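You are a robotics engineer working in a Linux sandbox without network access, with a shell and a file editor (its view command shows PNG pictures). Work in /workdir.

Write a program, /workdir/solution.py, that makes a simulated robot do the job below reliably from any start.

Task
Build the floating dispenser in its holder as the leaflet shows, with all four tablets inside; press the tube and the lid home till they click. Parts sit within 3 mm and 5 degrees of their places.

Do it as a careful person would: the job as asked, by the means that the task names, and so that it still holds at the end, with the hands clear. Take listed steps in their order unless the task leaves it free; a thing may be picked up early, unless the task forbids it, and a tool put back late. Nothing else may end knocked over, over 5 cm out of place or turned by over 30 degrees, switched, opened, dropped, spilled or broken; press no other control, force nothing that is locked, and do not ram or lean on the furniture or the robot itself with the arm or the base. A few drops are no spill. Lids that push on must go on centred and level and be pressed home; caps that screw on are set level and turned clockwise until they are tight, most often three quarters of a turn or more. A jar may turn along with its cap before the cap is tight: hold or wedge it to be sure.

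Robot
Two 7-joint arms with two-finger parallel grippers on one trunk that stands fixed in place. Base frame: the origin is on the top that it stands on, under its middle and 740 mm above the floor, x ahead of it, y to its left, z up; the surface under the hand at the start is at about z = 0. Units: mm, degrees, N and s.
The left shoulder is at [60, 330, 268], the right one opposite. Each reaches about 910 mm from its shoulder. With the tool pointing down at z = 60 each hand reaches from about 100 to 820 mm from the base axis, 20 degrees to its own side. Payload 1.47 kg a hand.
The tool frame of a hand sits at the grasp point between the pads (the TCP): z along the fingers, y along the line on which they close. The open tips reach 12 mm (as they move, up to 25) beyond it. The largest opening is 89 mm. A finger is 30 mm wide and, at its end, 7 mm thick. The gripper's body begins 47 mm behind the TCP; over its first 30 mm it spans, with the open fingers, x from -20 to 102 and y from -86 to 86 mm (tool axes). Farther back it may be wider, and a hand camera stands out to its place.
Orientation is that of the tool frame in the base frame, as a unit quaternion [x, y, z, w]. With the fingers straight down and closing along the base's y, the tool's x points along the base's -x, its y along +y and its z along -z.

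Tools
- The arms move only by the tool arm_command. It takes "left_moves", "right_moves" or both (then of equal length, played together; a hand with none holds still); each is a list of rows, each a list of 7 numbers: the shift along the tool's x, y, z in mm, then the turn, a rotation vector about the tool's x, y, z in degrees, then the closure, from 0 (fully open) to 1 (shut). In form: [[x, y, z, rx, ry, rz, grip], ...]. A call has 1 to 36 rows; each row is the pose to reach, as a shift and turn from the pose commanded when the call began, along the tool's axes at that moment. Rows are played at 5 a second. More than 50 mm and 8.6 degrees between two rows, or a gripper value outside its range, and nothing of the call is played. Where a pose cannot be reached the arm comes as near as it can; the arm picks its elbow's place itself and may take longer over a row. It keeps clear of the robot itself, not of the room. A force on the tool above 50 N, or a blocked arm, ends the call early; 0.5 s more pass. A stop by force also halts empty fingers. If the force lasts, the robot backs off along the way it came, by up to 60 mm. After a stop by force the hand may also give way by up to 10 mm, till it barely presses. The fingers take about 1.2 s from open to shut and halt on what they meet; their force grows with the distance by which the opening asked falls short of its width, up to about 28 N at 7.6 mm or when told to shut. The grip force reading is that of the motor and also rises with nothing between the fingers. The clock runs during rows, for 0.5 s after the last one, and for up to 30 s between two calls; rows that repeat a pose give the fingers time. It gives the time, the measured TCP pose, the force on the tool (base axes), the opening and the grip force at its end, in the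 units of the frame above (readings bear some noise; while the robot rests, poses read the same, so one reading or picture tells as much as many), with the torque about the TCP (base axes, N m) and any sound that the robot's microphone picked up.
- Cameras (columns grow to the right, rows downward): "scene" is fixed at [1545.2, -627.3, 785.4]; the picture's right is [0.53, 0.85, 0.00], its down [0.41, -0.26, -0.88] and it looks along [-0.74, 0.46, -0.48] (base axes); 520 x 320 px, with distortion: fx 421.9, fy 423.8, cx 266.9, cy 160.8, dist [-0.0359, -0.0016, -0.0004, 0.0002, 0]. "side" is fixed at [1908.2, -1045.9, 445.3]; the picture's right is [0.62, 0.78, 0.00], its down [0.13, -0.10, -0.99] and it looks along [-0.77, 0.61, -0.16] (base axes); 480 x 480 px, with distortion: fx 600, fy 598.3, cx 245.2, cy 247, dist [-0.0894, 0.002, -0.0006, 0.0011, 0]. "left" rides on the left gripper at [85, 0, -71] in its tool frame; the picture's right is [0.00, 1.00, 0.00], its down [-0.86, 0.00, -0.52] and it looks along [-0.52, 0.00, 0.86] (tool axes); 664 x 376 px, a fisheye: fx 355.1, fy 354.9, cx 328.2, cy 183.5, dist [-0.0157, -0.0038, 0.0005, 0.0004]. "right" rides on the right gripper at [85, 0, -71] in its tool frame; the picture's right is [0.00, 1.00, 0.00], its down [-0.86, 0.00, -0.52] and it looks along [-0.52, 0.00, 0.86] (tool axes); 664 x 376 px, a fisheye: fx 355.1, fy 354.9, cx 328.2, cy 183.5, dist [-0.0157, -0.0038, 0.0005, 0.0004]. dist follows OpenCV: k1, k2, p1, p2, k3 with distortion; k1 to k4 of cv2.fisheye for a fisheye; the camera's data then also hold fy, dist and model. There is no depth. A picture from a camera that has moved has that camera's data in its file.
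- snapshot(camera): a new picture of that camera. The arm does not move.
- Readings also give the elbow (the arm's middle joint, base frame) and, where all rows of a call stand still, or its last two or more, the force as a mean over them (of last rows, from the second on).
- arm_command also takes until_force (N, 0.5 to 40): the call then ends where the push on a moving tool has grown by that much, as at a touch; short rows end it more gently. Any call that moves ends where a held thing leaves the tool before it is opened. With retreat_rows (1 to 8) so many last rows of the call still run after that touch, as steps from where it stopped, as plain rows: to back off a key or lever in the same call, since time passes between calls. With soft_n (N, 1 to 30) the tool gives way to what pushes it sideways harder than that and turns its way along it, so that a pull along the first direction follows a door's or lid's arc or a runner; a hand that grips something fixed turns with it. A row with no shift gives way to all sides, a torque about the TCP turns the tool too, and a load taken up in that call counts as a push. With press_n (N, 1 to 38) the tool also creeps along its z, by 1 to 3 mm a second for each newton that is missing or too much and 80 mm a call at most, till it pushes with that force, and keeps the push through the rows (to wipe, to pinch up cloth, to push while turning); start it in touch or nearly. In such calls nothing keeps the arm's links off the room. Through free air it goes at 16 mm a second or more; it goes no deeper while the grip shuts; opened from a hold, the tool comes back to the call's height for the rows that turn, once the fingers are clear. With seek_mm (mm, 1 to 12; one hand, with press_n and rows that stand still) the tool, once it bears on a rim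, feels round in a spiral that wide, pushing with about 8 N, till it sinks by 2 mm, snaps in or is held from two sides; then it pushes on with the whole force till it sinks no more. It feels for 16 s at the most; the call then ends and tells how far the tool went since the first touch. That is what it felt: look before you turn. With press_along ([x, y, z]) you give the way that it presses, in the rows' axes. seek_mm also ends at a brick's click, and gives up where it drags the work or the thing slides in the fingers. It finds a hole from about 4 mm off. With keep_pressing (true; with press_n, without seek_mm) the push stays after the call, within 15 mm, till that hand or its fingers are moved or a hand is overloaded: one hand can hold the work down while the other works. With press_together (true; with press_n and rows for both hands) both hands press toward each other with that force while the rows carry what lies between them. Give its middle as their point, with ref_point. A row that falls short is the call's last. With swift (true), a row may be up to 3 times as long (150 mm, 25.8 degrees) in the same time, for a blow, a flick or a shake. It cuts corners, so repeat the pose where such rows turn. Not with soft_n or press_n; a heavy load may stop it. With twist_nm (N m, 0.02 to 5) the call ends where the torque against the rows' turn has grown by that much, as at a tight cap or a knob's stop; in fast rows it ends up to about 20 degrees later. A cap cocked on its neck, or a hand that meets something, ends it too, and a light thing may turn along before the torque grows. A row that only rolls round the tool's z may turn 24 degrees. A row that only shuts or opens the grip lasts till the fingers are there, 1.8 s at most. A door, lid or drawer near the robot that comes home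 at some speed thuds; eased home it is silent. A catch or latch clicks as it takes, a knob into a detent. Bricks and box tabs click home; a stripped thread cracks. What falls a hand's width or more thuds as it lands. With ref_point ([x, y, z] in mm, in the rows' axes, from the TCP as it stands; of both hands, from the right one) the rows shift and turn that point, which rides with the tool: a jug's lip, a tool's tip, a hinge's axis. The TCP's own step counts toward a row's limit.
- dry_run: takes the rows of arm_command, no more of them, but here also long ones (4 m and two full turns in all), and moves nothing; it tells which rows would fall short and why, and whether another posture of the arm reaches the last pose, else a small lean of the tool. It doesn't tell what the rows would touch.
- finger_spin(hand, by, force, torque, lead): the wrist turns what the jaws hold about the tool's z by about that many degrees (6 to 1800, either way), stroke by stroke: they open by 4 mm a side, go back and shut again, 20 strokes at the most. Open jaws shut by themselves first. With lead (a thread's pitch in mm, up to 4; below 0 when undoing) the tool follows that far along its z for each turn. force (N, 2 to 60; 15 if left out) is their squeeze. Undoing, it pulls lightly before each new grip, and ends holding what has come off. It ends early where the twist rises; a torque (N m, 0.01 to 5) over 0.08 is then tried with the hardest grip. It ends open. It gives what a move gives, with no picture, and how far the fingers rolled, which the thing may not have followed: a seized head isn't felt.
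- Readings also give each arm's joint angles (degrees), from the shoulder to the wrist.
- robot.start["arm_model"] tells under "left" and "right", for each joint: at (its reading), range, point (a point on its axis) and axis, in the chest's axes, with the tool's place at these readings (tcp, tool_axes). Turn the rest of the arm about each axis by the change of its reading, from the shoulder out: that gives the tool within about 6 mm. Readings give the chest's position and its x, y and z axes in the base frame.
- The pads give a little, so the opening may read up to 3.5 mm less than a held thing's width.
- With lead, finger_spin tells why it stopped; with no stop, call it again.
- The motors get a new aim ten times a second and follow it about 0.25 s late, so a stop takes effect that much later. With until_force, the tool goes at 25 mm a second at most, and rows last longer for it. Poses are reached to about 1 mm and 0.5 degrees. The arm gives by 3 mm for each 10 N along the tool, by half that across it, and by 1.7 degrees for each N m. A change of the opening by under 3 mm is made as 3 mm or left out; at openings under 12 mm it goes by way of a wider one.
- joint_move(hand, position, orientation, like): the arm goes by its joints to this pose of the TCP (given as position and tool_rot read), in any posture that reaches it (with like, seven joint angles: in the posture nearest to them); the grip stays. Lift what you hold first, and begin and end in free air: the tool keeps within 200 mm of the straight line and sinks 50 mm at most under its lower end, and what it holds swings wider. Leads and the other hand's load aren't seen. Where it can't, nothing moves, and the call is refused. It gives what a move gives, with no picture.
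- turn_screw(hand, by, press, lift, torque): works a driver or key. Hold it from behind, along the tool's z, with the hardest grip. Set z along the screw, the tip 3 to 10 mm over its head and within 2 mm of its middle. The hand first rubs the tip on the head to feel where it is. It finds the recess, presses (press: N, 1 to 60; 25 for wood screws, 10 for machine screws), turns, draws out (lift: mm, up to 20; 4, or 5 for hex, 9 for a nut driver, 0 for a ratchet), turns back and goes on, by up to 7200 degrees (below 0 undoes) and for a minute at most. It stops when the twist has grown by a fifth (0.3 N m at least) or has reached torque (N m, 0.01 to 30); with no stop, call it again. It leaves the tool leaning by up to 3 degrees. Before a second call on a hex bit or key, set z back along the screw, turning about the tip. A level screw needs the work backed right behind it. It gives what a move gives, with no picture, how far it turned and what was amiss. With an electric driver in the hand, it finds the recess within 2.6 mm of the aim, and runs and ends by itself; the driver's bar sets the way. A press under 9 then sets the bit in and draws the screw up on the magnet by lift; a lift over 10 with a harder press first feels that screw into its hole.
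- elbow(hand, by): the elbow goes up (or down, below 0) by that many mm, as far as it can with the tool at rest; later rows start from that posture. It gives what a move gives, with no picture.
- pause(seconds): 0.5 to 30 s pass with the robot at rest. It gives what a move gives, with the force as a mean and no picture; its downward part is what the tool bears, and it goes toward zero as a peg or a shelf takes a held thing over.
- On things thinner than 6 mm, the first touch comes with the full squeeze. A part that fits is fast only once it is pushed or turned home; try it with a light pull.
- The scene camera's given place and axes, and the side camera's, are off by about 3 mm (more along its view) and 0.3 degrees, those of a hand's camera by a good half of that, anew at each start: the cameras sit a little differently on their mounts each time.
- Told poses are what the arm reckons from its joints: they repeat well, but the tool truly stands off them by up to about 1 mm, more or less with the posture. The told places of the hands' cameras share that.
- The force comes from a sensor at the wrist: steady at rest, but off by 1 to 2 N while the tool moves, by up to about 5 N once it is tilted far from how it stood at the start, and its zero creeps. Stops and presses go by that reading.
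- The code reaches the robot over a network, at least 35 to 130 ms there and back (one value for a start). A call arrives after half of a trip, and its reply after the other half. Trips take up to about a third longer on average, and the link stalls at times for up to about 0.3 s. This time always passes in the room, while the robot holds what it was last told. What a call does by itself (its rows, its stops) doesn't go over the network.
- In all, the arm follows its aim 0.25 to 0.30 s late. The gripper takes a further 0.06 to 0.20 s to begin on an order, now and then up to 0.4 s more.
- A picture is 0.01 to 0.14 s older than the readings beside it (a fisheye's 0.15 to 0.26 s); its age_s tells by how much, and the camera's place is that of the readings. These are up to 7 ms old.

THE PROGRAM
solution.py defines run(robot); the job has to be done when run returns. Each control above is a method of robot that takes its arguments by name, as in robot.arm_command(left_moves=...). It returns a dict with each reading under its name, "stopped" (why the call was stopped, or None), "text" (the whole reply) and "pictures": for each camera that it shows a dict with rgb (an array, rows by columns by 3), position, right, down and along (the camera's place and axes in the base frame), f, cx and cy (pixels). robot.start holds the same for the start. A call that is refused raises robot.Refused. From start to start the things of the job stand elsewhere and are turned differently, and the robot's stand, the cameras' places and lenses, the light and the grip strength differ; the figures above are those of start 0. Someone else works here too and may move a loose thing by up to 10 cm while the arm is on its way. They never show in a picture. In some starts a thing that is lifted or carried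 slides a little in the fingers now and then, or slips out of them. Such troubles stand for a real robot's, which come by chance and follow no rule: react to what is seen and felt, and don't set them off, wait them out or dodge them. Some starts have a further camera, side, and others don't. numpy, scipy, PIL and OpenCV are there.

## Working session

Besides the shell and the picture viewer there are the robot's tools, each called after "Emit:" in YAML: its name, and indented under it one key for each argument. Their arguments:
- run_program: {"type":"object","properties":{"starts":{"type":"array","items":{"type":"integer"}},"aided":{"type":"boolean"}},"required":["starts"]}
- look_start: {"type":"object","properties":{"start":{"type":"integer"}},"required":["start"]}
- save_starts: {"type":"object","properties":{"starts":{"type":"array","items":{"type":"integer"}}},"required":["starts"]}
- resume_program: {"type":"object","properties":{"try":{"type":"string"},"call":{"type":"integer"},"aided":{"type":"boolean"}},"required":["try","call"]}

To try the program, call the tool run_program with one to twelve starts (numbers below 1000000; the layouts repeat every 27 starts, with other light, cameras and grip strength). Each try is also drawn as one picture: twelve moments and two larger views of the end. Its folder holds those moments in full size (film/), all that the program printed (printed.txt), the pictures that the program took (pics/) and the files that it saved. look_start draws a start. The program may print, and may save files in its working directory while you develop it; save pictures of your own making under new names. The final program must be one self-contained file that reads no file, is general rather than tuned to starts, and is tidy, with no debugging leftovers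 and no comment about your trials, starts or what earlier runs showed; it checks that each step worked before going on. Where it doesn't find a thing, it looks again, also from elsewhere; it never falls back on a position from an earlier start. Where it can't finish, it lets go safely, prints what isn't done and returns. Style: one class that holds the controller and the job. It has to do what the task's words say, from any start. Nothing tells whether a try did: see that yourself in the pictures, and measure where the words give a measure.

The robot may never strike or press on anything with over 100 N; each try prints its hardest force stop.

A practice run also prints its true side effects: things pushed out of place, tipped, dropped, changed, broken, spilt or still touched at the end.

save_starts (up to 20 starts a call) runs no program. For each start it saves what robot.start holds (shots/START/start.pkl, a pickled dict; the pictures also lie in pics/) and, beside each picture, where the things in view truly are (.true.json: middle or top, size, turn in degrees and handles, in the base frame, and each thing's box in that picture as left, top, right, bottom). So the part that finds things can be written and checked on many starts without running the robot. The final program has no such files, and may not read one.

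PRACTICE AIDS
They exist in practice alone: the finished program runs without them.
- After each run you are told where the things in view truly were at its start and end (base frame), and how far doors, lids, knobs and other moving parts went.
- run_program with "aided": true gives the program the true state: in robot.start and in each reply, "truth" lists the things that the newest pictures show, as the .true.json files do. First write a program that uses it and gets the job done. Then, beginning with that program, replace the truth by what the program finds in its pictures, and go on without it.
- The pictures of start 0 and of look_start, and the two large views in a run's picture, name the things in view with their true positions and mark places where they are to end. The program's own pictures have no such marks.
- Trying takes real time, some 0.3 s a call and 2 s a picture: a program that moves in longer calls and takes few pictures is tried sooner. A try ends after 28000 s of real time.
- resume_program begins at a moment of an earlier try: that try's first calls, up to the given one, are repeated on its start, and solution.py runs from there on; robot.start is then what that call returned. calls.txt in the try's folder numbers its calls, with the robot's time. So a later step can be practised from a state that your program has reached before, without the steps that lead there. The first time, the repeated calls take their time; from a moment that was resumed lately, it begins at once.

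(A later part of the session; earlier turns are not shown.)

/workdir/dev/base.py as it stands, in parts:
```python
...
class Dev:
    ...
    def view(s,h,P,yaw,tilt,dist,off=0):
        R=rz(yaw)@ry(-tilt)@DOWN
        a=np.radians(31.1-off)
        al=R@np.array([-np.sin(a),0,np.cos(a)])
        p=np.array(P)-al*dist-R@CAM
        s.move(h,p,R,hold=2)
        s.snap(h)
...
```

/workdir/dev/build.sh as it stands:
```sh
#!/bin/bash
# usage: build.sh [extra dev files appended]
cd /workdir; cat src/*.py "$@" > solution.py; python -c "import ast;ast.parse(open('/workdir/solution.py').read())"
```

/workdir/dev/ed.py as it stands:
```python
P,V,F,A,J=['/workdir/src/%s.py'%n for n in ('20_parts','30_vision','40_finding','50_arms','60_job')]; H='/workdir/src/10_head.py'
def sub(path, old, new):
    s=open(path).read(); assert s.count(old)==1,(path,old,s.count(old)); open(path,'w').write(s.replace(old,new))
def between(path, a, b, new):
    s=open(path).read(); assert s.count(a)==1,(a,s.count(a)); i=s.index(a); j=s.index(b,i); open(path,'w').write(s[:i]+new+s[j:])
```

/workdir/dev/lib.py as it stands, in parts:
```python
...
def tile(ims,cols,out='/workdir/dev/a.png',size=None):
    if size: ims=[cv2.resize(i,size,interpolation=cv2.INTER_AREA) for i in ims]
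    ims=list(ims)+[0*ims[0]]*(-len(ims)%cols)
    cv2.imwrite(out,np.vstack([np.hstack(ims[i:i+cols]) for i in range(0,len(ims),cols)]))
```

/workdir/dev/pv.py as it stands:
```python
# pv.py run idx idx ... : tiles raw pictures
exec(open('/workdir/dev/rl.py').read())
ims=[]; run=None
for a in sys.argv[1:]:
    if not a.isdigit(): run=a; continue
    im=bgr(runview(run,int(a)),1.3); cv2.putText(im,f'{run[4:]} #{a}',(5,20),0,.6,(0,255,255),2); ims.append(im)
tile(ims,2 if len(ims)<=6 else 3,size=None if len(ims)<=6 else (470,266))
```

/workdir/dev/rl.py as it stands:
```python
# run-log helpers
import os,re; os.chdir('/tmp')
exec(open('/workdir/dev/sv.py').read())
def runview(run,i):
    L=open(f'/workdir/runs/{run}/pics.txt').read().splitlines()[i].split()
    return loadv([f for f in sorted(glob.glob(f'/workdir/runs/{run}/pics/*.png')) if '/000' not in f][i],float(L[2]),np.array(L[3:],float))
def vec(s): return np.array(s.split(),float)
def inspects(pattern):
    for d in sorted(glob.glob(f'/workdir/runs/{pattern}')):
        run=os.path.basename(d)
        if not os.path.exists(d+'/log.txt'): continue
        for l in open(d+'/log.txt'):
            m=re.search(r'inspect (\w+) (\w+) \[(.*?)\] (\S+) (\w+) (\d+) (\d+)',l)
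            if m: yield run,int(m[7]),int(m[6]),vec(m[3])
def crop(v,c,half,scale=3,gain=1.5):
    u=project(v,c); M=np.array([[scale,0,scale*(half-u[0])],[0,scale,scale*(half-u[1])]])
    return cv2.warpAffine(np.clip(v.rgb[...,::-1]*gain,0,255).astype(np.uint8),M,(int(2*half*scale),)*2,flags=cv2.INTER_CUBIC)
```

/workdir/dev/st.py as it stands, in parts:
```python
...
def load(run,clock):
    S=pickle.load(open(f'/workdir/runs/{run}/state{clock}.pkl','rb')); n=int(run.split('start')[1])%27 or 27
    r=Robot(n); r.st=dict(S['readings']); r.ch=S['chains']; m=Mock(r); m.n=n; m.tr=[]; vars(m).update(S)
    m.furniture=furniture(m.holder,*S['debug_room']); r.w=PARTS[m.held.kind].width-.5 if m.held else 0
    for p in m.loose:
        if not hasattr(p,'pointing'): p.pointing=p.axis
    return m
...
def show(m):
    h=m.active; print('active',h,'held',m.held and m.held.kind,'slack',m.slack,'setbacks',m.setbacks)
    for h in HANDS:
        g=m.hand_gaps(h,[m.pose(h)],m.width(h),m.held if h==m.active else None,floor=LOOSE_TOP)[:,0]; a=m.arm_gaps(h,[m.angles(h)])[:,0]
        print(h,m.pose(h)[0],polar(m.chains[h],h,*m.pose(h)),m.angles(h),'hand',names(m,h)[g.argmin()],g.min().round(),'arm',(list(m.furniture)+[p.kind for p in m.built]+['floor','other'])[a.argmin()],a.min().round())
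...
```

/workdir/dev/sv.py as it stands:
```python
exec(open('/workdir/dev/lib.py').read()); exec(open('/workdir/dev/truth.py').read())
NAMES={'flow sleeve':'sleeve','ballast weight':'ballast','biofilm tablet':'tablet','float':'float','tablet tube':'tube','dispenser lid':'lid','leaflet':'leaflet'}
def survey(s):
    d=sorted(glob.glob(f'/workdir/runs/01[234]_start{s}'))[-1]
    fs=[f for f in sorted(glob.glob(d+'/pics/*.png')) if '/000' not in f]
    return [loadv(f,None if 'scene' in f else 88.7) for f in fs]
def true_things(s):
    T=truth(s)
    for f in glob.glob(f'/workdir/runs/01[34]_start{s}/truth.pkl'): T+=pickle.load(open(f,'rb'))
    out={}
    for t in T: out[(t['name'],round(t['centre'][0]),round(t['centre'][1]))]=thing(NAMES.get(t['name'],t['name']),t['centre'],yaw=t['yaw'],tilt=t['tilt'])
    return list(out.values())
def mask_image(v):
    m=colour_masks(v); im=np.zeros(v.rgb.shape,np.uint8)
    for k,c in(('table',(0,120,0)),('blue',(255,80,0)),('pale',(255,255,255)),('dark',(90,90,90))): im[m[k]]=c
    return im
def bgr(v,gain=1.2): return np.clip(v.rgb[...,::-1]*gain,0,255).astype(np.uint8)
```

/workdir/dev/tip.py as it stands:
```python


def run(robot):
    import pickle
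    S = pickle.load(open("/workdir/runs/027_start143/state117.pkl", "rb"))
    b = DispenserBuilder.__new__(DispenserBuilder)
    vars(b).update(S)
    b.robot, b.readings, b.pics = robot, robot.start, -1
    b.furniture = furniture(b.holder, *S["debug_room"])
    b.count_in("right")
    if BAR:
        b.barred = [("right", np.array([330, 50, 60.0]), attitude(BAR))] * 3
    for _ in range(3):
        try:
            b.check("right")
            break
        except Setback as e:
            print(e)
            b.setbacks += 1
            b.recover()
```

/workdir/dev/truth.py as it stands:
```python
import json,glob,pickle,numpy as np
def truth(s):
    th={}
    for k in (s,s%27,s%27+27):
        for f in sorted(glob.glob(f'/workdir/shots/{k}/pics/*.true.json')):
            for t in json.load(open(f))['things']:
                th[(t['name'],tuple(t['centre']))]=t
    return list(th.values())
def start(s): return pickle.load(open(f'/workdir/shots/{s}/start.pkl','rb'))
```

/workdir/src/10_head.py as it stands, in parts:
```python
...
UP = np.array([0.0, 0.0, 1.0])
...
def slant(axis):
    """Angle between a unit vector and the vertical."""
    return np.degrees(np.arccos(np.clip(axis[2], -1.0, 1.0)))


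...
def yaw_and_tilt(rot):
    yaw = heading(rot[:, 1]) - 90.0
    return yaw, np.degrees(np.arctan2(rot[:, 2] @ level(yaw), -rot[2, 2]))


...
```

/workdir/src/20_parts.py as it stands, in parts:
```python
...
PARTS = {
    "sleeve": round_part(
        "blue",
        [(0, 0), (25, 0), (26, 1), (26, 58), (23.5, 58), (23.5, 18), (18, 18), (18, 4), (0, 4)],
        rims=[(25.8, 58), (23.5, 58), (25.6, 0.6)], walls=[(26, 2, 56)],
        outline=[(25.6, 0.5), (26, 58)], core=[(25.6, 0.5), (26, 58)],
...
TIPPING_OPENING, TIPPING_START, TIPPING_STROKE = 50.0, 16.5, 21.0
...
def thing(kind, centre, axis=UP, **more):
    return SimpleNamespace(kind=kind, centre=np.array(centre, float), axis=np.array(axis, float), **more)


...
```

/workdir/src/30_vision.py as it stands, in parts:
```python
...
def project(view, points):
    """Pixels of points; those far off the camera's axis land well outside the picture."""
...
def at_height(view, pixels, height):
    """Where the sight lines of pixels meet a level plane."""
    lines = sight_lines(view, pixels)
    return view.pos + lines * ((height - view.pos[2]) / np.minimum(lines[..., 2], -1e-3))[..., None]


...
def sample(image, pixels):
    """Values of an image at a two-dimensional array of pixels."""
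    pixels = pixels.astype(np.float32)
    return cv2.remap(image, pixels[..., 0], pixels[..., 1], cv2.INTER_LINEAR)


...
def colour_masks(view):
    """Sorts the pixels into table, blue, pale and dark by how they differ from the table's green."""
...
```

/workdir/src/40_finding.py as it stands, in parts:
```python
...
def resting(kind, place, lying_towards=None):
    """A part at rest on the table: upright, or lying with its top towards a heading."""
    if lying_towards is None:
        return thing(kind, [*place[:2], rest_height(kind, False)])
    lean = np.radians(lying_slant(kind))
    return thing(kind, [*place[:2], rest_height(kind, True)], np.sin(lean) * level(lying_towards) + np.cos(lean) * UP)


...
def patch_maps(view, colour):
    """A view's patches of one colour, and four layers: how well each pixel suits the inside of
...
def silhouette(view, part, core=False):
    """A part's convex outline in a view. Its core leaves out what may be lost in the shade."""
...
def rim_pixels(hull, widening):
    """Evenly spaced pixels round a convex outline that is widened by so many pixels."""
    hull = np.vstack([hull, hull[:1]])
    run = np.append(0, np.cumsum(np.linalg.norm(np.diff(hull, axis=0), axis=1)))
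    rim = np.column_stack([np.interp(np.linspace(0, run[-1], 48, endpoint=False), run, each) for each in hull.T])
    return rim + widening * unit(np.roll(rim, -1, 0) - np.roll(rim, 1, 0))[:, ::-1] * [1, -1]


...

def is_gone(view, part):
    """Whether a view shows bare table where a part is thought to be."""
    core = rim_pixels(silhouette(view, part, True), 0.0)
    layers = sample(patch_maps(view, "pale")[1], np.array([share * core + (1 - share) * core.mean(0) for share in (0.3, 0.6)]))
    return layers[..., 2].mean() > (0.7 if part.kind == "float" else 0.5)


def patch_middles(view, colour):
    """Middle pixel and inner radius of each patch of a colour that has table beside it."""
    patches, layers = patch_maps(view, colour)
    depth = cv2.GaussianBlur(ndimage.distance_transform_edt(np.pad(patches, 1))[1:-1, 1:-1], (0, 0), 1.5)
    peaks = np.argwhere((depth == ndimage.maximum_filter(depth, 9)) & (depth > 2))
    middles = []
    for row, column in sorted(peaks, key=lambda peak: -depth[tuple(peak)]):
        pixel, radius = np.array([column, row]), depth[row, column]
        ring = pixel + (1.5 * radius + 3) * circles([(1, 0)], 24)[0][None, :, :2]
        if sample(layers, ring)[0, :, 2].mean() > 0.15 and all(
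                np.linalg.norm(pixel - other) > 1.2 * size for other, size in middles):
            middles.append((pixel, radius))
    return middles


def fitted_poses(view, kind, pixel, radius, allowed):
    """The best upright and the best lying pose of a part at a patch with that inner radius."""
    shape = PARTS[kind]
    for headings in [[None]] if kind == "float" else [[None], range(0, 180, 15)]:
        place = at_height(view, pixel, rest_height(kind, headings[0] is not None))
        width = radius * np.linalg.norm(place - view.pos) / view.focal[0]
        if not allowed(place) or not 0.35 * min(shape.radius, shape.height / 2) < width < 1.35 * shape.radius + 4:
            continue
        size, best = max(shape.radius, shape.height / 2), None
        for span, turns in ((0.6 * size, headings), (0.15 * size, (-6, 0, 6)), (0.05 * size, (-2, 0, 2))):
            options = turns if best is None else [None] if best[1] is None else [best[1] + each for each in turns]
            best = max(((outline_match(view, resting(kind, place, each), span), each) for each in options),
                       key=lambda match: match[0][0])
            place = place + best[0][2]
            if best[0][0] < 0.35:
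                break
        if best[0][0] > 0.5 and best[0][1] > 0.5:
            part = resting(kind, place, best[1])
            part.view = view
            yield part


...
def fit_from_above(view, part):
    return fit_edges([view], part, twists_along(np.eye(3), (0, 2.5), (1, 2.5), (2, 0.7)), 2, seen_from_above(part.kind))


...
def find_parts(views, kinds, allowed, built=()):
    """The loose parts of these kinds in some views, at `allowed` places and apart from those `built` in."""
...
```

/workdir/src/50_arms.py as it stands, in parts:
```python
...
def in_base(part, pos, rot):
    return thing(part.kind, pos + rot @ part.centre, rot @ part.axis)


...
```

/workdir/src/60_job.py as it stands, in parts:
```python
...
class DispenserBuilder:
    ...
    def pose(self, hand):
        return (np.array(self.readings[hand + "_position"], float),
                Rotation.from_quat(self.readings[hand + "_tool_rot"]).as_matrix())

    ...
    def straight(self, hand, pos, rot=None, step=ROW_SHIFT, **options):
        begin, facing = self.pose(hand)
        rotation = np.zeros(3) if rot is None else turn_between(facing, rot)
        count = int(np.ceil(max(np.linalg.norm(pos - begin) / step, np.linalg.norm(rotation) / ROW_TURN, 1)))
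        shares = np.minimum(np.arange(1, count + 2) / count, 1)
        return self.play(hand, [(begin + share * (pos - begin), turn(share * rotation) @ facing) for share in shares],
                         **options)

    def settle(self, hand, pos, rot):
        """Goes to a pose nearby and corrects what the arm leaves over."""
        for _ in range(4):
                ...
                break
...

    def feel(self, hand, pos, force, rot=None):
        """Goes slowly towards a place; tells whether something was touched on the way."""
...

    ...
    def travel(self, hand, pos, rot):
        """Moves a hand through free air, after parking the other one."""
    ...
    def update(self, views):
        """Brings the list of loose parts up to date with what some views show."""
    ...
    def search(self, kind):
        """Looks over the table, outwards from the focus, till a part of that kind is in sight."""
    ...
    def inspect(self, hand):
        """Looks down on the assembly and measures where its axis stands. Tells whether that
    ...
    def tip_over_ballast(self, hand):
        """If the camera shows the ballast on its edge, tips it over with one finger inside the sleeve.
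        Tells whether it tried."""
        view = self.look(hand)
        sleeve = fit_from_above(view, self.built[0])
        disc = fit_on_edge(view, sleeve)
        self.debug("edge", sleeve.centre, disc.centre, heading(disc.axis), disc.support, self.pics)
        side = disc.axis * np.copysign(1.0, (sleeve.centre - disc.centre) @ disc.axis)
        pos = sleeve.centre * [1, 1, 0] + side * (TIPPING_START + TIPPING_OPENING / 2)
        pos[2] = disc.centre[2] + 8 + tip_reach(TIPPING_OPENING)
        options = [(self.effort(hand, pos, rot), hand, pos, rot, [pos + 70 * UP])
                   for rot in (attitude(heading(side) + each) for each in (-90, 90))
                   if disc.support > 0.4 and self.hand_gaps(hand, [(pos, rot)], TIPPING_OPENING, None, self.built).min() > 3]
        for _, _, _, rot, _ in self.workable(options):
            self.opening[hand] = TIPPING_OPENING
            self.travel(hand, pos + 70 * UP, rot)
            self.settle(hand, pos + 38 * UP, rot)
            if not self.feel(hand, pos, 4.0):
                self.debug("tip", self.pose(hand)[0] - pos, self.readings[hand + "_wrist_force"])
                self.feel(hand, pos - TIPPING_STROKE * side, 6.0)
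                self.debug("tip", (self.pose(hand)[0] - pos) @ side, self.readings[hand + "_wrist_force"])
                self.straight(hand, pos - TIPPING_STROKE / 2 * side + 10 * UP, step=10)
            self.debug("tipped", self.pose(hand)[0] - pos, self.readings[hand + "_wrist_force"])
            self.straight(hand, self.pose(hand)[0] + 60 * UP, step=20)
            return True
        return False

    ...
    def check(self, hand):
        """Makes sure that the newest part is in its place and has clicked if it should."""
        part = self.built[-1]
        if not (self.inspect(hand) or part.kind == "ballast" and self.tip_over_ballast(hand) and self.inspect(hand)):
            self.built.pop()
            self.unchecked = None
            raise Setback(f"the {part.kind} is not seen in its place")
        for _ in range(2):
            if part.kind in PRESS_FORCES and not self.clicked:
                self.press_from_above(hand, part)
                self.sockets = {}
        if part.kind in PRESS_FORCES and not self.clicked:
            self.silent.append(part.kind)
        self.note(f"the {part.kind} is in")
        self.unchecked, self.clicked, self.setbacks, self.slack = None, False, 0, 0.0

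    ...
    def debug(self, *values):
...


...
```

```bash
cd /workdir && sed -n 10,50p runs/031_start147/log.txt | cut -c1-170; echo; grep -n -B6 -A8 "did not come down" runs/031_start151/log.txt | cut -c1-170; echo; grep -n -B5 -A6 "did not come down" runs/031_start153/log.txt | cut -c1-170
```

```text
  89.2 s  the sleeve is in
  91.2  . locate tablet [233.41 -69.38   6.5 ] [-1.7   0.22 -1.5 ] 0.0 0.0 0.88 0.96 True [ 0.06 -0.02] 0.0 14
  98.5  . grip ballast 33.5 28.8 [-0.21  0.58  0.68]
 100.1  . held ballast [-0.28  0.23 23.71] [-0.54  0.23  0.61] -0.03 0.97 33.5 15
 103.0  . held ballast [-0.03  0.43 23.59] [ 0.25  0.2  -0.12] 0.19 0.93 33.5 16
 109.8  . down ballast [-0.17  0.06  0.58] [-0.4  0.3  1.1] True
 116.7  . inspect right sleeve [ 328.8  -149.38   41.05] 0.92 ballast 2 17 False
 119.3  . inspect right sleeve [ 328.76 -148.9    41.06] 0.98 ballast 2 18 False
 129.0  . inspect right sleeve [ 330.   -149.05   41.29] 0.94 ballast 2 19 False
 129.0  . edge [ 329.81 -149.13   41.16] [ 328.87 -149.93   33.5 ] 41.69 0.64 20
 136.5  . tipped [ 0.1  -0.17 19.68] [0.3 0.1 0. ]
 140.6  . inspect right sleeve [ 330.89 -148.77   41.16] 0.9 ballast 2 21 False
 142.7  . inspect right sleeve [ 330.78 -148.41   40.9 ] 0.95 ballast 2 22 False
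 144.7  . inspect right sleeve [ 330.91 -148.75   41.2 ] 0.9 ballast 2 23 False
 144.7 s  setback: the ballast is not seen in its place
 269.1 s  setback: no ballast is on the table
 282.5  . inspect left sleeve [ 330.52 -148.58   40.7 ] 0.99 ballast 2 44 False
 286.0  . inspect left sleeve [ 330.89 -149.61   40.9 ] 1.0 ballast 2 45 False
 288.0  . inspect left sleeve [ 331.15 -148.68   41.05] 0.97 ballast 2 46 False
 288.0  . edge [ 331.06 -148.66   41.06] [ 330.63 -150.13   33.5 ] 41.28 0.6 47
 300.5  . tipped [ 0.05 -0.12  0.98] [-0.2 -0.8  1. ]
 305.3  . inspect left sleeve [ 329.85 -148.24   41.25] 1.0 ballast 2 48 False
 307.5  . inspect left sleeve [ 329.79 -148.08   40.85] 1.0 ballast 2 49 False
 308.9  . inspect left sleeve [ 329.55 -148.32   40.92] 0.99 ballast 2 50 False
 308.9 s  setback: the ballast is not seen in its place
 417.8 s  setback: no ballast is on the table
 427.1  . inspect right sleeve [ 331.06 -148.85   41.39] 0.9 ballast 2 70 False
 429.3  . inspect right sleeve [ 330.54 -148.31   41.29] 0.94 ballast 2 71 False
 431.5  . inspect right sleeve [ 330.21 -147.89   41.1 ] 0.99 ballast 2 72 False
 431.5  . edge [ 330.4  -148.02   41.13] [ 329.7  -147.61   33.5 ] 39.17 0.65 73
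 444.8  . tip [ 0.33 -0.49  0.58] [-0.2 -0.3  2.1]
 446.6  . tip -20.43 [-0.1  0.3  0.1]
 447.8  . tipped [-8.27 -6.99  9.78] [0.1 0.2 0. ]
 451.7  . inspect right sleeve [ 330.45 -149.21   41.32] 0.84 ballast 2 74 True
 451.7 s  the ballast is in
 456.9  . locate tube [502.2  121.57  27.3 ] [0.47 0.49 0.  ] 85.0 85.0 0.8 0.96 True [] 0.63 75
 461.5  . locate tube [502.81 120.69  27.3 ] [0.85 0.01 0.  ] 85.0 85.0 0.68 0.85 True [] 0.76 76
 468.4  . grip tube 44.0 27.5 [0.44 1.18 0.58]
 469.8  . held tube [-29.99   0.3   20.55] [0.41 0.3  0.54] -74.88 0.67 44.0 77
 476.1  . held tube [-30.49   0.28  20.4 ] [-0.5  -0.02 -0.15] -75.22 0.7 44.0 78
 480.9  . put tube True [0.05 0.62 0.31] 0.0

26- 182.2  . grip tube 44.1 27.3 [ 0.39 -0.59  0.61]
27- 183.7  . held tube [35.66  0.54 28.03] [6.04 0.54 8.12] -102.42 0.2 44.5 24
28- 183.7  . held tube [ 9.9   0.03 43.33] [-19.72   0.03  23.42] -143.39 0.36 44.5 24
29- 185.7  . held tube [30.54 -0.12 23.91] [ 0.92 -0.12  4.  ] -114.93 0.16 44.5 25
30- 185.7  . held tube [ 6.68 -0.1  44.81] [-22.94  -0.1   24.91] -138.79 0.3 44.5 25
31- 189.9  . put tube True [-0.27  0.06 17.4 ] 85.0
32: 189.9 s  setback: the tube did not come down on the table
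33- 194.8  . held tube [27.9  -0.15 22.8 ] [-1.72 -0.15  2.89] -115.27 0.27 44.1 26
34- 194.8  . held tube [19.14  0.34 40.35] [-10.48   0.34  20.44] -116.8 0.38 44.1 26
35- 199.0  . put tube True [-0.19 -0.09 16.  ] 85.0
36: 199.0 s  setback: the tube did not come down on the table
37- 212.7  . held tube [27.29 -1.23 25.84] [-2.33 -1.23  5.93] -114.81 0.38 43.5 27
38- 212.7  . held tube [23.29  0.41 34.99] [-6.32  0.41 15.08] -114.38 0.62 43.5 27
39- 217.9  . put tube True [ 0.36  0.17 -0.46] 85.0
40- 227.5  . locate tube [220.27 107.26  27.3 ] [ 0.61 -0.18  0.  ] 85.0 85.0 0.79 0.94 True [0. 0.] 1.1 28
41- 231.7  . locate tube [220.76 106.82  27.3 ] [ 0.49 -0.45 -0.  ] 85.0 85.0 0.76 0.95 False [0. 0.] 1.1 29
42- 238.9  . grip tube 43.5 27.0 [-0.35  0.37  0.18]
43- 240.3  . held tube [-25.28   0.23  26.1 ] [ 2.1   0.23 -3.11] -55.03 0.61 43.5 30
44- 245.0  . held tube [-23.81   0.56  28.11] [1.47 0.33 2.01] -53.17 0.89 43.5 31

24- 153.7  . locate tablet [ 275.94 -286.12    8.  ] [ 0.52 -0.21  0.  ] 0.0 0.0 0.6 0.96 True [0.57 0.53] 0.0 22
25- 161.2  . grip tablet 35.5 28.1 [0.32 0.45 0.64]
26- 162.8  . held tablet [-8.99 -0.45 23.31] [-0.58 -0.45  0.48] -27.62 0.74 35.5 23
27- 164.6  . held tablet [-8.98 -0.84 23.08] [ 0.   -0.39 -0.22] -27.41 0.8 35.5 24
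28- 168.9  . put tablet True [-0.37 -0.63 12.37] 0.0
29: 168.9 s  setback: the tablet did not come down on the table
30- 173.3  . held tablet [-8.07 -0.77 22.83] [ 0.91  0.06 -0.25] -36.45 0.49 35.5 25
31- 173.3  . held tablet [-8.08 -0.76 22.78] [ 0.9   0.07 -0.3 ] -36.98 0.5 35.5 25
32- 178.2  . put tablet True [-0.61  0.24  1.74] 0.0
33- 190.1  . locate tube [121.8  -49.35  27.3 ] [0.33 0.4  0.  ] 85.0 85.0 0.76 0.95 True [] 0.38 26
34- 199.2  . locate tube [121.94 -48.73  27.3 ] [ 1.3   1.57 -0.  ] 85.0 85.0 0.68 0.66 True [] 0.38 27
35- 206.0  . grip tube 44.5 27.9 [-0.52 -0.17  0.58]
```

```bash
cd /workdir && cat > /tmp/t.py <<'E'
exec(open('/workdir/dev/rl.py').read())
np.set_printoptions(precision=2,suppress=True,linewidth=200)
for d in sorted(glob.glob('/workdir/runs/031_*'))+['/workdir/runs/027_start143']:
    run=os.path.basename(d); L=open(d+'/log.txt').read().splitlines()
    for i,l in enumerate(L):
        if 'down ballast' in l:
            down=vec(re.search(r'\[(.*?)\]',l)[1]); h=[x for x in L[:i] if 'held ballast' in x][-1]; idx=int(h.split()[-1]); held=vec(re.search(r'\[(.*?)\]',h)[1])
            ins=[x for x in L[:i] if 'inspect' in x][-1]; c=vec(re.search(r'\[(.*?)\]',ins)[1])
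            after=[x for x in L[i:] if 'inspect' in x][0]; c2=vec(re.search(r'\[(.*?)\]',after)[1])
            v=runview(run,idx); fit=fit_from_above(v,thing('sleeve',[c[0],c[1],41]))
            off=(c+down-fit.centre)*[1,1,0]
            print(run,'down',down,'ballast-rim (tool)',(off@v.tool_rot)[:2],np.linalg.norm(off).round(2),'held',held, 'tilt',h.split()[-4],'tool yaw',round(yaw_and_tilt(v.tool_rot)[0]%180), [x[:30] for x in L[i+1:i+2] if 'heard' in x])
E
python /tmp/t.py
```

```text
031_start147 down [-0.17  0.06  0.58] ballast-rim (tool) [-0.35  0.08] 0.36 held [-0.03  0.43 23.59] tilt 0.19 tool yaw 150 []
031_start148 down [0.51 0.07 0.48] ballast-rim (tool) [0.3  0.25] 0.38 held [-1.31  0.2  23.16] tilt -0.09 tool yaw 150 []
031_start149 down [0.64 0.51 0.38] ballast-rim (tool) [0.46 0.04] 0.46 held [ 0.03  0.46 23.  ] tilt 0.61 tool yaw 30 []
031_start150 down [ 0.98 -0.79  0.68] ballast-rim (tool) [ 0.47 -0.21] 0.51 held [-0.64  0.16 22.79] tilt 0.61 tool yaw 150 []
031_start151 down [-0.35  0.28  0.38] ballast-rim (tool) [0.47 0.93] 1.04 held [-1.05  0.1  23.28] tilt 0.55 tool yaw 30 []
031_start152 down [0.29 0.48 0.18] ballast-rim (tool) [-0.44 -0.56] 0.71 held [-0.05  0.09 22.26] tilt 0.84 tool yaw 150 []
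031_start153 down [-0.3   0.03  0.38] ballast-rim (tool) [-0.11 -1.03] 1.04 held [ 0.32 -0.13 22.54] tilt 0.38 tool yaw 75 []
031_start154 down [0.34 0.16 0.48] ballast-rim (tool) [-0.37 -0.33] 0.49 held [-0.02  0.62 22.85] tilt 0.34 tool yaw 150 []
031_start155 down [0.79 0.13 0.48] ballast-rim (tool) [ 0.37 -0.02] 0.37 held [-0.51 -0.32 23.49] tilt 0.16 tool yaw 165 []
031_start156 down [0.91 0.79 0.18] ballast-rim (tool) [ 0.09 -1.01] 1.01 held [-0.1  -0.29 23.33] tilt 0.4 tool yaw 135 []
031_start157 down [-0.82 -0.06  0.88] ballast-rim (tool) [-2.19  1.05] 2.42 held [-0.46  0.51 23.85] tilt 0.38 tool yaw 180 []
031_start162 down [ 0.14 -0.38  0.28] ballast-rim (tool) [-1.07 -0.17] 1.09 held [-1.13 -0.29 22.9 ] tilt 0.44 tool yaw 150 []
027_start143 down [0.03 0.42 0.28] ballast-rim (tool) [-0.33 -0.1 ] 0.35 held [ 0.46 -0.03 22.73] tilt 0.34 tool yaw 30 []
```

```bash
cd /workdir && cat > /tmp/t.py <<'E'
exec(open('/workdir/dev/st.py').read())
m=load('031_start153',169); show(m); print([(p.kind,p.centre) for p in m.loose]); print(m.readings['left_wrist_force'],m.readings['right_wrist_force'],m.readings['stopped'], m.readings['left_torque'], m.readings['right_torque'])
h=m.active; print(in_base(m.held,*m.pose(h)))
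E
python /tmp/t.py; python dev/pv.py 031_start153 23 24 25 031_start151 24
```

```text
active right held tablet slack 0.0 setbacks 0
left [359.1 581.1 380.3] [ 40.  390.5 380.3 229.3  -0.2] [-38.3 -16.2  -1.2 108.6  -0.6  87.6  49.8] hand pedestal 258.0 arm mast_plate 220.0
right [ 377.2 -301.7   45. ] [  5.1 318.2  45.   45.1 -27.2] [  -3.1    8.6   -1.1  140.3   19.1   55.4 -158.6] hand floor -46.0 arm leaflet 89.0
[('tablet', array([ 306.5, -220.3,    8. ])), ('tablet', array([ 368.5, -130.3,    8. ])), ('lid', array([357. , -13.6,   8.5])), ('tube', array([116.8, -46.6,  27.3])), ('tablet', array([  43.4, -730.1,   18. ])), ('float', array([318.4, 203.4,  19. ]))]
[0.0, 0.0, 0.1] [-0.5, -0.1, 1.2] stopped in row 13 (right hand): the force on the tool changed by as much as was asked; the commanded pose now lies on the row's line, as far along as the tool got [0.01, -0.01, 0.0] [0.01, -0.01, -0.02]
namespace(kind='tablet', centre=array([ 374.7, -300.7,   20.4]), axis=array([0., 0., 1.]))
```

View /workdir/dev/a.png

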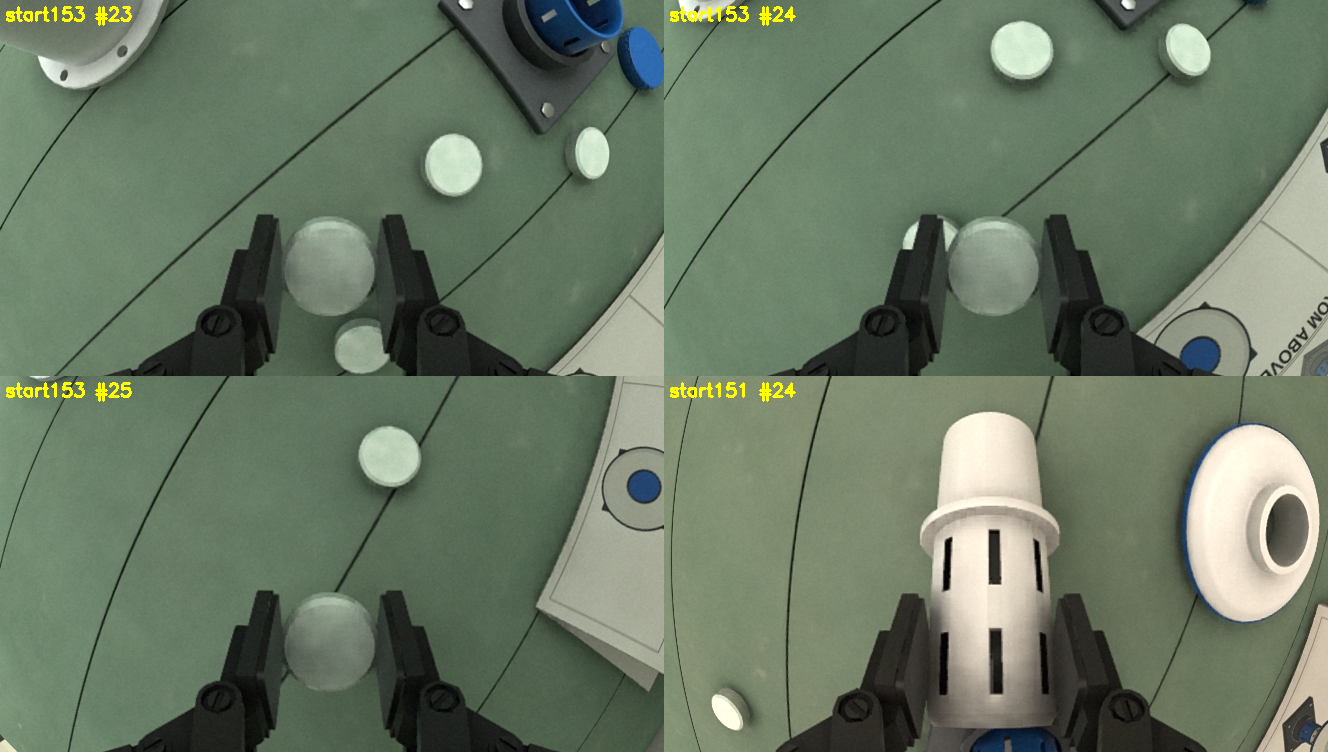

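```bash
cd /workdir && cat > /tmp/t.py <<'E'
exec(open('/workdir/dev/st.py').read())
exec(open('/workdir/dev/rl.py').read().split("exec(open('/workdir/dev/sv.py').read())")[1])
np.set_printoptions(precision=2,suppress=True,linewidth=200)
m=load('031_start153',169); m.loose=[]; m.built=[]
views=[runview('031_start153',i) for i in range(4)]
for p in find_parts(views,['sleeve','tablet','tube','float','lid'],m.is_open_table): print(p.kind,p.centre,round(p.match,2),round(p.weight,2),round(slant(p.axis)))
m.update(views); print([(p.kind,p.centre) for p in m.loose])
for i in (10,14,22):
    v=runview('031_start153',i); m.update([v]); print(i,[(p.kind,p.centre[:2].round()) for p in m.loose])
tile([bgr(v,1.3) for v in views],2)
E
python /tmp/t.py; head -3 runs/031_start153/log.txt; grep locate runs/031_start153/log.txt | head -5
```

```text
tablet [ 359.37 -332.57    8.  ] 0.95 1.11 0
tablet [ 367.64 -129.98    8.  ] 0.95 0.98 0
tablet [ 305.23 -221.18    8.  ] 0.95 0.86 0
tablet [ 273.55 -287.39    8.  ] 0.94 0.82 0
float [318.4  203.37  19.  ] 0.93 0.77 0
lid [355.43 -14.59   8.5 ] 0.9 0.6 0
tablet [ 157.86 -181.79    8.  ] 0.95 0.55 0
tube [115.62 -50.59  27.3 ] 0.9 0.47 85
sleeve [ 435.84 -188.55   29.  ] 0.81 0.44 0
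[('tablet', array([ 359.37, -332.57,    8.  ])), ('tablet', array([ 367.64, -129.98,    8.  ])), ('tablet', array([ 305.23, -221.18,    8.  ])), ('tablet', array([ 273.55, -287.39,    8.  ])), ('float', array([318.4 , 203.37,  19.  ])), ('lid', array([355.43, -14.59,   8.5 ])), ('tablet', array([ 157.86, -181.79,    8.  ])), ('tube', array([115.62, -50.59,  27.3 ])), ('sleeve', array([ 435.84, -188.55,   29.  ]))]
10 [('tablet', array([ 363., -331.])), ('tablet', array([ 278., -285.])), ('tablet', array([ 371., -129.])), ('tablet', array([ 305., -221.])), ('float', array([318., 203.])), ('lid', array([355., -15.])), ('tablet', array([ 158., -182.])), ('tube', array([116., -51.])), ('sleeve', array([ 436., -189.]))]
14 [('tablet', array([ 361., -332.])), ('tablet', array([ 276., -286.])), ('tablet', array([ 165., -178.])), ('tube', array([117., -47.])), ('tablet', array([  43., -730.])), ('tablet', array([ 371., -129.])), ('tablet', array([ 305., -221.])), ('float', array([318., 203.])), ('lid', array([355., -15.])), ('sleeve', array([ 436., -189.]))]
22 [('tablet', array([ 307., -220.])), ('tablet', array([ 275., -286.])), ('tablet', array([ 369., -130.])), ('lid', array([357., -14.])), ('tablet', array([ 165., -178.])), ('tube', array([117., -47.])), ('tablet', array([  43., -730.])), ('float', array([318., 203.]))]
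   8.2 s  holder at [ 275. -105.], 9 parts in sight
  39.0  . calibrated left [ 279.61 -100.4     0.09] [ 0.48 -0.66  3.3  -0.02  0.03  0.04] 3
  61.8  . calibrated right [ 279.59 -100.5    -0.14] [-0.22  1.34 -1.03  0.03 -0.07 -0.04] 3
  65.7  . locate sleeve [ 437.43 -186.77   29.  ] [1.59 1.78 0.  ] 0.0 0.0 0.82 0.58 False [] 0.0 10
  94.7  . locate tablet [ 162.53 -179.57    6.5 ] [-2.01 -1.48 -1.5 ] 0.0 0.0 0.93 0.95 True [0.23 0.22] 0.0 14
  99.6  . locate tablet [ 162.64 -180.26    6.5 ] [-0.46 -4.14 -1.5 ] 0.0 0.0 0.79 0.96 True [0.31 0.23] 0.0 15
 122.6  . locate tablet [ 399.49 -249.29    6.5 ] [-1.34 -1.11 -1.5 ] 0.0 0.0 0.81 0.96 True [0.23 0.  ] 1.0 18
 153.7  . locate tablet [ 275.94 -286.12    8.  ] [ 0.52 -0.21  0.  ] 0.0 0.0 0.6 0.96 True [0.57 0.53] 0.0 22
```

```bash
cd /workdir && cat > /tmp/t.py <<'E'
exec(open('/workdir/dev/st.py').read())
exec(open('/workdir/dev/rl.py').read().split("exec(open('/workdir/dev/sv.py').read())")[1])
v=runview('031_start153',22); p=resting('tablet',[361,-332]); print(project(v,p.centre), v.opening, is_gone(v,p))
core = rim_pixels(silhouette(v, p, True), 0.0); print(core[::6])
layers = sample(patch_maps(v, "pale")[1], np.array([share * core + (1 - share) * core.mean(0) for share in (0.3, 0.6)])); print(layers.mean((0,1)))
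im=bgr(v,1.3); im=np.ascontiguousarray(im)
for q in core: cv2.circle(im,tuple(int(x) for x in q),1,(0,0,255),-1)
M=colour_masks(v); im2=np.dstack([M['blue'],M['table'],M['pale']]).astype(np.uint8)*255
v2=runview('031_start153',14); im3=np.ascontiguousarray(bgr(v2,1.3)); cv2.circle(im3,tuple(int(x) for x in project(v2,np.array([43,-730,18.]))),12,(0,0,255),1)
tile([im,im2,im3],2)
E
python /tmp/t.py
```

```text
[359.8 344.7] 60.1 True
[[371.  369.5]
 [352.1 371. ]
 [336.6 360.5]
 [336.2 342.2]
 [350.4 329.7]
 [369.3 328.2]
 [384.7 338.7]
 [385.2 357.1]]
[0.4 0.6 0.6 1. ]
```

View /workdir/dev/a.png

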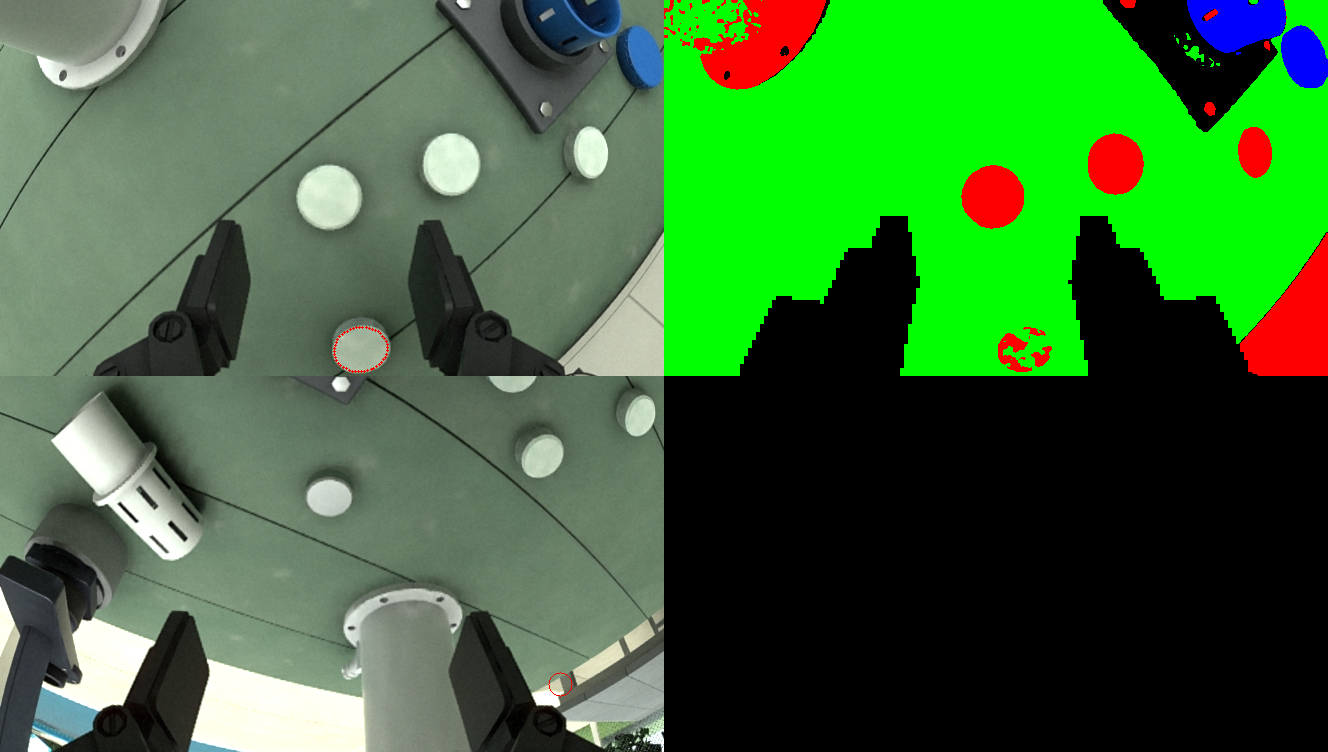

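```bash
cd /workdir && cat > /tmp/e.py <<'E'
exec(open('/workdir/dev/ed.py').read())
between(F,"def is_gone(view, part):","def patch_middles(",'''def is_gone(view, part):
    """Whether a view shows bare table where a part is thought to be. A tablet in the shade may
    have the table's colour, but it is lighter than what lies round it."""
    core = rim_pixels(silhouette(view, part, True), 0.0)
    inside = np.array([share * core + (1 - share) * core.mean(0) for share in (0.3, 0.6)])
    if sample(patch_maps(view, "pale")[1], inside)[..., 2].mean() < (0.7 if part.kind == "float" else 0.5):
        return False
    light, around = colour_masks(view)["light"], rim_pixels(silhouette(view, part), 4.0)
    return np.median(sample(light, inside)) < np.median(sample(light, around[None])) + 0.25


''')
sub(F,'''        width = radius * np.linalg.norm(place - view.pos) / view.focal[0]
        if not allowed(place) or not 0.35 * min(shape.radius, shape.height / 2) < width < 1.35 * shape.radius + 4:
            continue
''','''        distance = np.linalg.norm(place - view.pos)
        width, narrowest = radius * distance / view.focal[0], 0.35 * min(shape.radius, shape.height / 2)
        if not allowed(place) or distance > 3 * view.pos[2] or not narrowest < width < 1.35 * shape.radius + 4:
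            continue
''')
between(J,'''            self.travel(hand, pos + 70 * UP, rot)
            self.settle(hand, pos + 38 * UP, rot)''','''            self.straight(hand, self.pose(hand)[0] + 60 * UP, step=20)''','''            self.travel(hand, pos + 70 * UP, rot)
            self.settle(hand, pos + 38 * UP - 5 * side, rot)
            for aim in (pos + 14 * UP - 5 * side, pos + 14 * UP, pos, pos - TIPPING_STROKE * side):
                self.feel(hand, aim, 6.0)
                self.debug("tip", self.pose(hand)[0] - aim, self.readings[hand + "_wrist_force"], self.readings["stopped"] is not None)
                if np.linalg.norm(self.pose(hand)[0] - aim) > 5:
                    break
            self.straight(hand, [*(pos - TIPPING_STROKE / 2 * side)[:2], self.pose(hand)[0][2] + 10], step=10)
''')
sub(J,'''        if not (self.inspect(hand) or part.kind == "ballast" and self.tip_over_ballast(hand) and self.inspect(hand)):
''','''        seated = self.inspect(hand)
        for _ in range(3):
            if not seated and part.kind == "ballast" and self.tip_over_ballast(hand):
                seated = self.inspect(hand)
        if not seated:
''')
E
python /tmp/e.py && bash dev/build.sh && cat > /tmp/t.py <<'E'
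exec(open('/workdir/dev/rl.py').read())
v=runview('031_start153',22); p=resting('tablet',[361,-332]); print(is_gone(v,p))
core = rim_pixels(silhouette(v, p, True), 0.0); inside = np.array([share * core + (1 - share) * core.mean(0) for share in (0.3, 0.6)])
light, around = colour_masks(v)["light"], rim_pixels(silhouette(v, p), 4.0); print(np.median(sample(light, inside)) , np.median(sample(light, around[None])))
rng=np.random.default_rng(0); d=[]
for run in ('031_start153','031_start150','031_start157','031_start162'):
  for i in range(0,45,3):
    v=runview(run,i)
    for _ in range(30):
        k=rng.choice(list(PARTS)); p=resting(k,at_height(v,rng.uniform([0,0],[664,376]),8))
        core = rim_pixels(silhouette(v, p, True), 0.0); inside = np.array([share * core + (1 - share) * core.mean(0) for share in (0.3, 0.6)])
        if sample(patch_maps(v, "pale")[1], inside)[..., 2].mean()>0.8 and np.linalg.norm(p.centre-v.pos)<800:
            light, around = colour_masks(v)["light"], rim_pixels(silhouette(v, p), 4.0); d.append(np.median(sample(light, inside))-np.median(sample(light, around[None])))
print(len(d),np.percentile(d,[50,90,99,99.9]))
E
python /tmp/t.py; head -30 dev/t3.py; cp runs/031_start147/state145.pkl /tmp/; grep -n "12[89]\.\|130\." runs/031_start147/calls.txt
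```

```text
False
0.3594543 -0.47220898
796 [0.   0.03 0.12 0.26]
exec(open('/workdir/dev/sv.py').read())
R=pickle.load(open('/workdir/dev/rooms.pkl','rb'))
def allowed_fn(V,H,L):
    hull=cv2.convexHull(GROUND[ground_maps(V)['table']>0].astype(np.float32))
    def f(c):
        d=c[:2]-L[:2]; a=d@level(L[2])[:2]; b=d@level(L[2]+90)[:2]
        return cv2.pointPolygonTest(hull,(float(c[0]),float(c[1])),True)>30 and not(abs(b)<210 and 0<a<193) and np.linalg.norm(c[:2])>70 and min(np.hypot(c[0]-60,abs(c[1])-330),999)>70 and np.hypot(c[0]-60,abs(c[1])-330)<950
    return f
for s in [int(a) for a in sys.argv[1:]] or range(1,28):
    V=survey(s)[:4]; T=[t for t in true_things(s) if t.kind!='leaflet']; H,L,_=R[s]; al=allowed_fn(V,H,L); t=time.time()
    P=find_parts(V,set(BUILD_ORDER),al); t=time.time()-t
    msg=[]; errs=[]; used=set(); m=[]
    for p in P:
        k=min(range(len(T)),key=lambda k:np.linalg.norm((T[k].centre-p.centre)[:2])); q=T[k]; e=np.linalg.norm((q.centre-p.centre)[:2])
        if e>15 or p.kind!=q.kind or is_unusual(p) or (p.kind=='tube' and abs(wrap(heading(p.axis)-q.yaw-180))>8): msg.append(f'FALSE {p.kind} {p.centre.round()} s{slant(p.axis):.0f} m{p.match:.2f} near {q.kind} {e:.0f}'); continue
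        used|={j for j in range(len(T)) if np.linalg.norm(T[j].centre-q.centre)<4}; errs.append(e); m.append(p.match)
    msg+=[f'MISS {T[k].kind} {T[k].centre}' for k in range(len(T)) if k not in used]
    print(s,f'{t:.1f}s e{max(errs):.1f} m{min(m):.2f}',*msg)
83:83 129.0 s joint_move
84:84 129.1 s snapshot
85:85 129.3 s snapshot
```

```bash
cd /workdir && sed -i 's/around\[None\])) + 0.25/around[None])) + 0.3/' src/40_finding.py && bash dev/build.sh && python dev/t3.py 2>&1 | awk 'NF>4' | cut -c1-200; sed -i 's#"/workdir/runs/027_start143/state117.pkl"#STATE#; s/"right"/HAND/g' dev/tip.py; echo 'BAR=None; HAND="right"; STATE="/workdir/runs/031_start147/state145.pkl"' > /tmp/cfg.py; bash dev/build.sh /tmp/cfg.py dev/tip.py
```

```text
1 1.5s e4.6 m0.89 FALSE tablet [159. -51.   8.] s0 m0.94 near ballast 2 MISS ballast [161. -51.   7.]
2 1.5s e4.8 m0.73 FALSE tube [ 364. -113.   27.] s85 m0.90 near tube 4 FALSE tablet [385.  58.   8.] s0 m0.95 near ballast 3 FALSE tube [ 684. -458.   62.] s0 m0.64 near tube 470 FALSE tube [685. 482.
3 1.5s e3.7 m0.81 FALSE tablet [284. 160.   8.] s0 m0.93 near ballast 3 MISS ballast [285. 162.   7.]
4 1.6s e5.2 m0.86 FALSE tube [329. 270.  27.] s85 m0.91 near tube 2 FALSE tablet [214. 305.   8.] s0 m0.95 near ballast 1 MISS ballast [214. 306.   7.] MISS tube [327. 270.  27.]
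5 1.3s e4.7 m0.68 FALSE tablet [446. 148.   8.] s0 m0.95 near ballast 2 FALSE tube [ 773. -167.   27.] s85 m0.69 near tube 8 MISS ballast [446. 150.   7.] MISS tube [ 780. -164.   27.]
6 1.4s e3.8 m0.76 FALSE tablet [240. -63.   8.] s0 m0.95 near ballast 2 MISS ballast [240. -61.   7.]
7 1.5s e5.7 m0.71 FALSE tablet [283. -81.   8.] s0 m0.94 near ballast 3 FALSE tube [ 598. -198.   27.] s85 m0.92 near tube 4 FALSE tablet [ -24. -355.    8.] s0 m0.65 near ballast 415 MISS ballast [28
8 1.5s e3.3 m0.88 FALSE tablet [206. 128.   8.] s0 m0.95 near ballast 0 MISS ballast [206. 128.   7.]
9 1.4s e7.0 m0.79 FALSE tablet [338. -97.   8.] s0 m0.93 near ballast 3 FALSE tube [623. 116.  27.] s85 m0.88 near tube 5 FALSE tube [527.  68.  62.] s0 m0.66 near tube 105 MISS ballast [340. -95.   7
10 1.6s e5.3 m0.71 FALSE tablet [100.  81.   8.] s0 m0.95 near ballast 4 FALSE tube [269.  21.  27.] s85 m0.89 near tube 4 FALSE tube [686. 124.  62.] s0 m0.66 near tablet 364 FALSE tube [  38. -699. 
11 1.6s e5.4 m0.85 FALSE tablet [239. -17.   8.] s0 m0.93 near ballast 4 FALSE tablet [315.   4.  18.] s90 m0.63 near tablet 3 MISS ballast [243. -16.   7.] MISS tablet [313.   2.   8.]
12 1.6s e3.8 m0.79 FALSE tablet [231. -72.   8.] s0 m0.95 near ballast 5 MISS ballast [234. -69.   7.]
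13 1.5s e4.4 m0.79 FALSE tablet [384. -30.   8.] s0 m0.92 near ballast 1 FALSE tube [138.  -2.  27.] s85 m0.87 near tube 2 FALSE tube [685. 466.  62.] s0 m0.65 near tablet 460 FALSE tube [ 687. -482. 
14 1.4s e3.6 m0.82 FALSE tablet [226. -38.   8.] s0 m0.94 near ballast 3 FALSE tube [173. 134.  27.] s85 m0.91 near tube 2 FALSE tube [ 223. -674.   62.] s0 m0.60 near tablet 277 MISS ballast [227. -3
15 1.6s e6.4 m0.87 FALSE tablet [ 142. -124.    8.] s0 m0.95 near ballast 3 FALSE tube [400.  17.  27.] s85 m0.87 near tube 6 MISS ballast [ 145. -123.    7.] MISS tube [402.  22.  27.]
16 1.5s e7.9 m0.68 FALSE tablet [812.  41.   8.] s0 m0.70 near ballast 2 MISS ballast [813.  43.   7.]
17 1.6s e5.5 m0.89 FALSE tablet [ 490. -169.    8.] s0 m0.93 near ballast 4 FALSE tube [353. 141.  27.] s85 m0.87 near tube 1 FALSE lid [656.   8.   8.] s0 m0.66 near sleeve 30 FALSE tablet [ -21. -33
18 1.8s e6.7 m0.84 FALSE tablet [ 164. -177.    8.] s0 m0.93 near ballast 3 FALSE tube [ 681. -475.   62.] s0 m0.62 near tablet 349 FALSE tube [ 204. -672.   62.] s0 m0.60 near tablet 377 MISS ballast
19 1.4s e2.8 m0.84 FALSE tablet [368. -92.   8.] s0 m0.94 near ballast 1 FALSE tube [283. 110.  27.] s85 m0.93 near tube 0 MISS ballast [368. -92.   7.] MISS tube [283. 110.  27.]
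20 1.6s e3.3 m0.78 FALSE tablet [ 623. -204.    8.] s0 m0.94 near ballast 2 FALSE tube [506. 199.  27.] s85 m0.92 near tube 1 MISS ballast [ 624. -202.    7.] MISS tube [505. 199.  27.]
21 1.5s e7.6 m0.80 FALSE tablet [458.  64.   8.] s0 m0.90 near ballast 7 MISS ballast [464.  62.   7.]
22 1.4s e5.5 m0.84 FALSE tablet [ 269. -201.    8.] s0 m0.94 near ballast 3 FALSE tube [188. -79.  27.] s85 m0.90 near tube 4 MISS ballast [ 272. -200.    7.] MISS tube [192. -78.  27.]
23 1.5s e6.1 m0.78 FALSE tablet [366. 213.   8.] s0 m0.92 near ballast 7 MISS ballast [371. 218.   7.]
24 1.5s e6.0 m0.78 FALSE tablet [247. 232.   8.] s0 m0.94 near ballast 1 MISS ballast [248. 233.   7.]
25 1.4s e9.3 m0.85 FALSE tube [ 440. -201.   27.] s85 m0.92 near tube 6 FALSE tablet [259. 111.   8.] s0 m0.93 near ballast 3 MISS ballast [260. 114.   7.] MISS tube [ 443. -195.   27.]
26 1.5s e3.3 m0.69 FALSE tablet [231. 141.   8.] s0 m0.95 near ballast 2 FALSE tube [ 683. -481.   62.] s0 m0.60 near tablet 558 MISS ballast [233. 142.   7.]
27 1.5s e4.1 m0.71 FALSE tablet [334. -98.   8.] s0 m0.94 near ballast 1 MISS ballast [333. -98.   7.]
```

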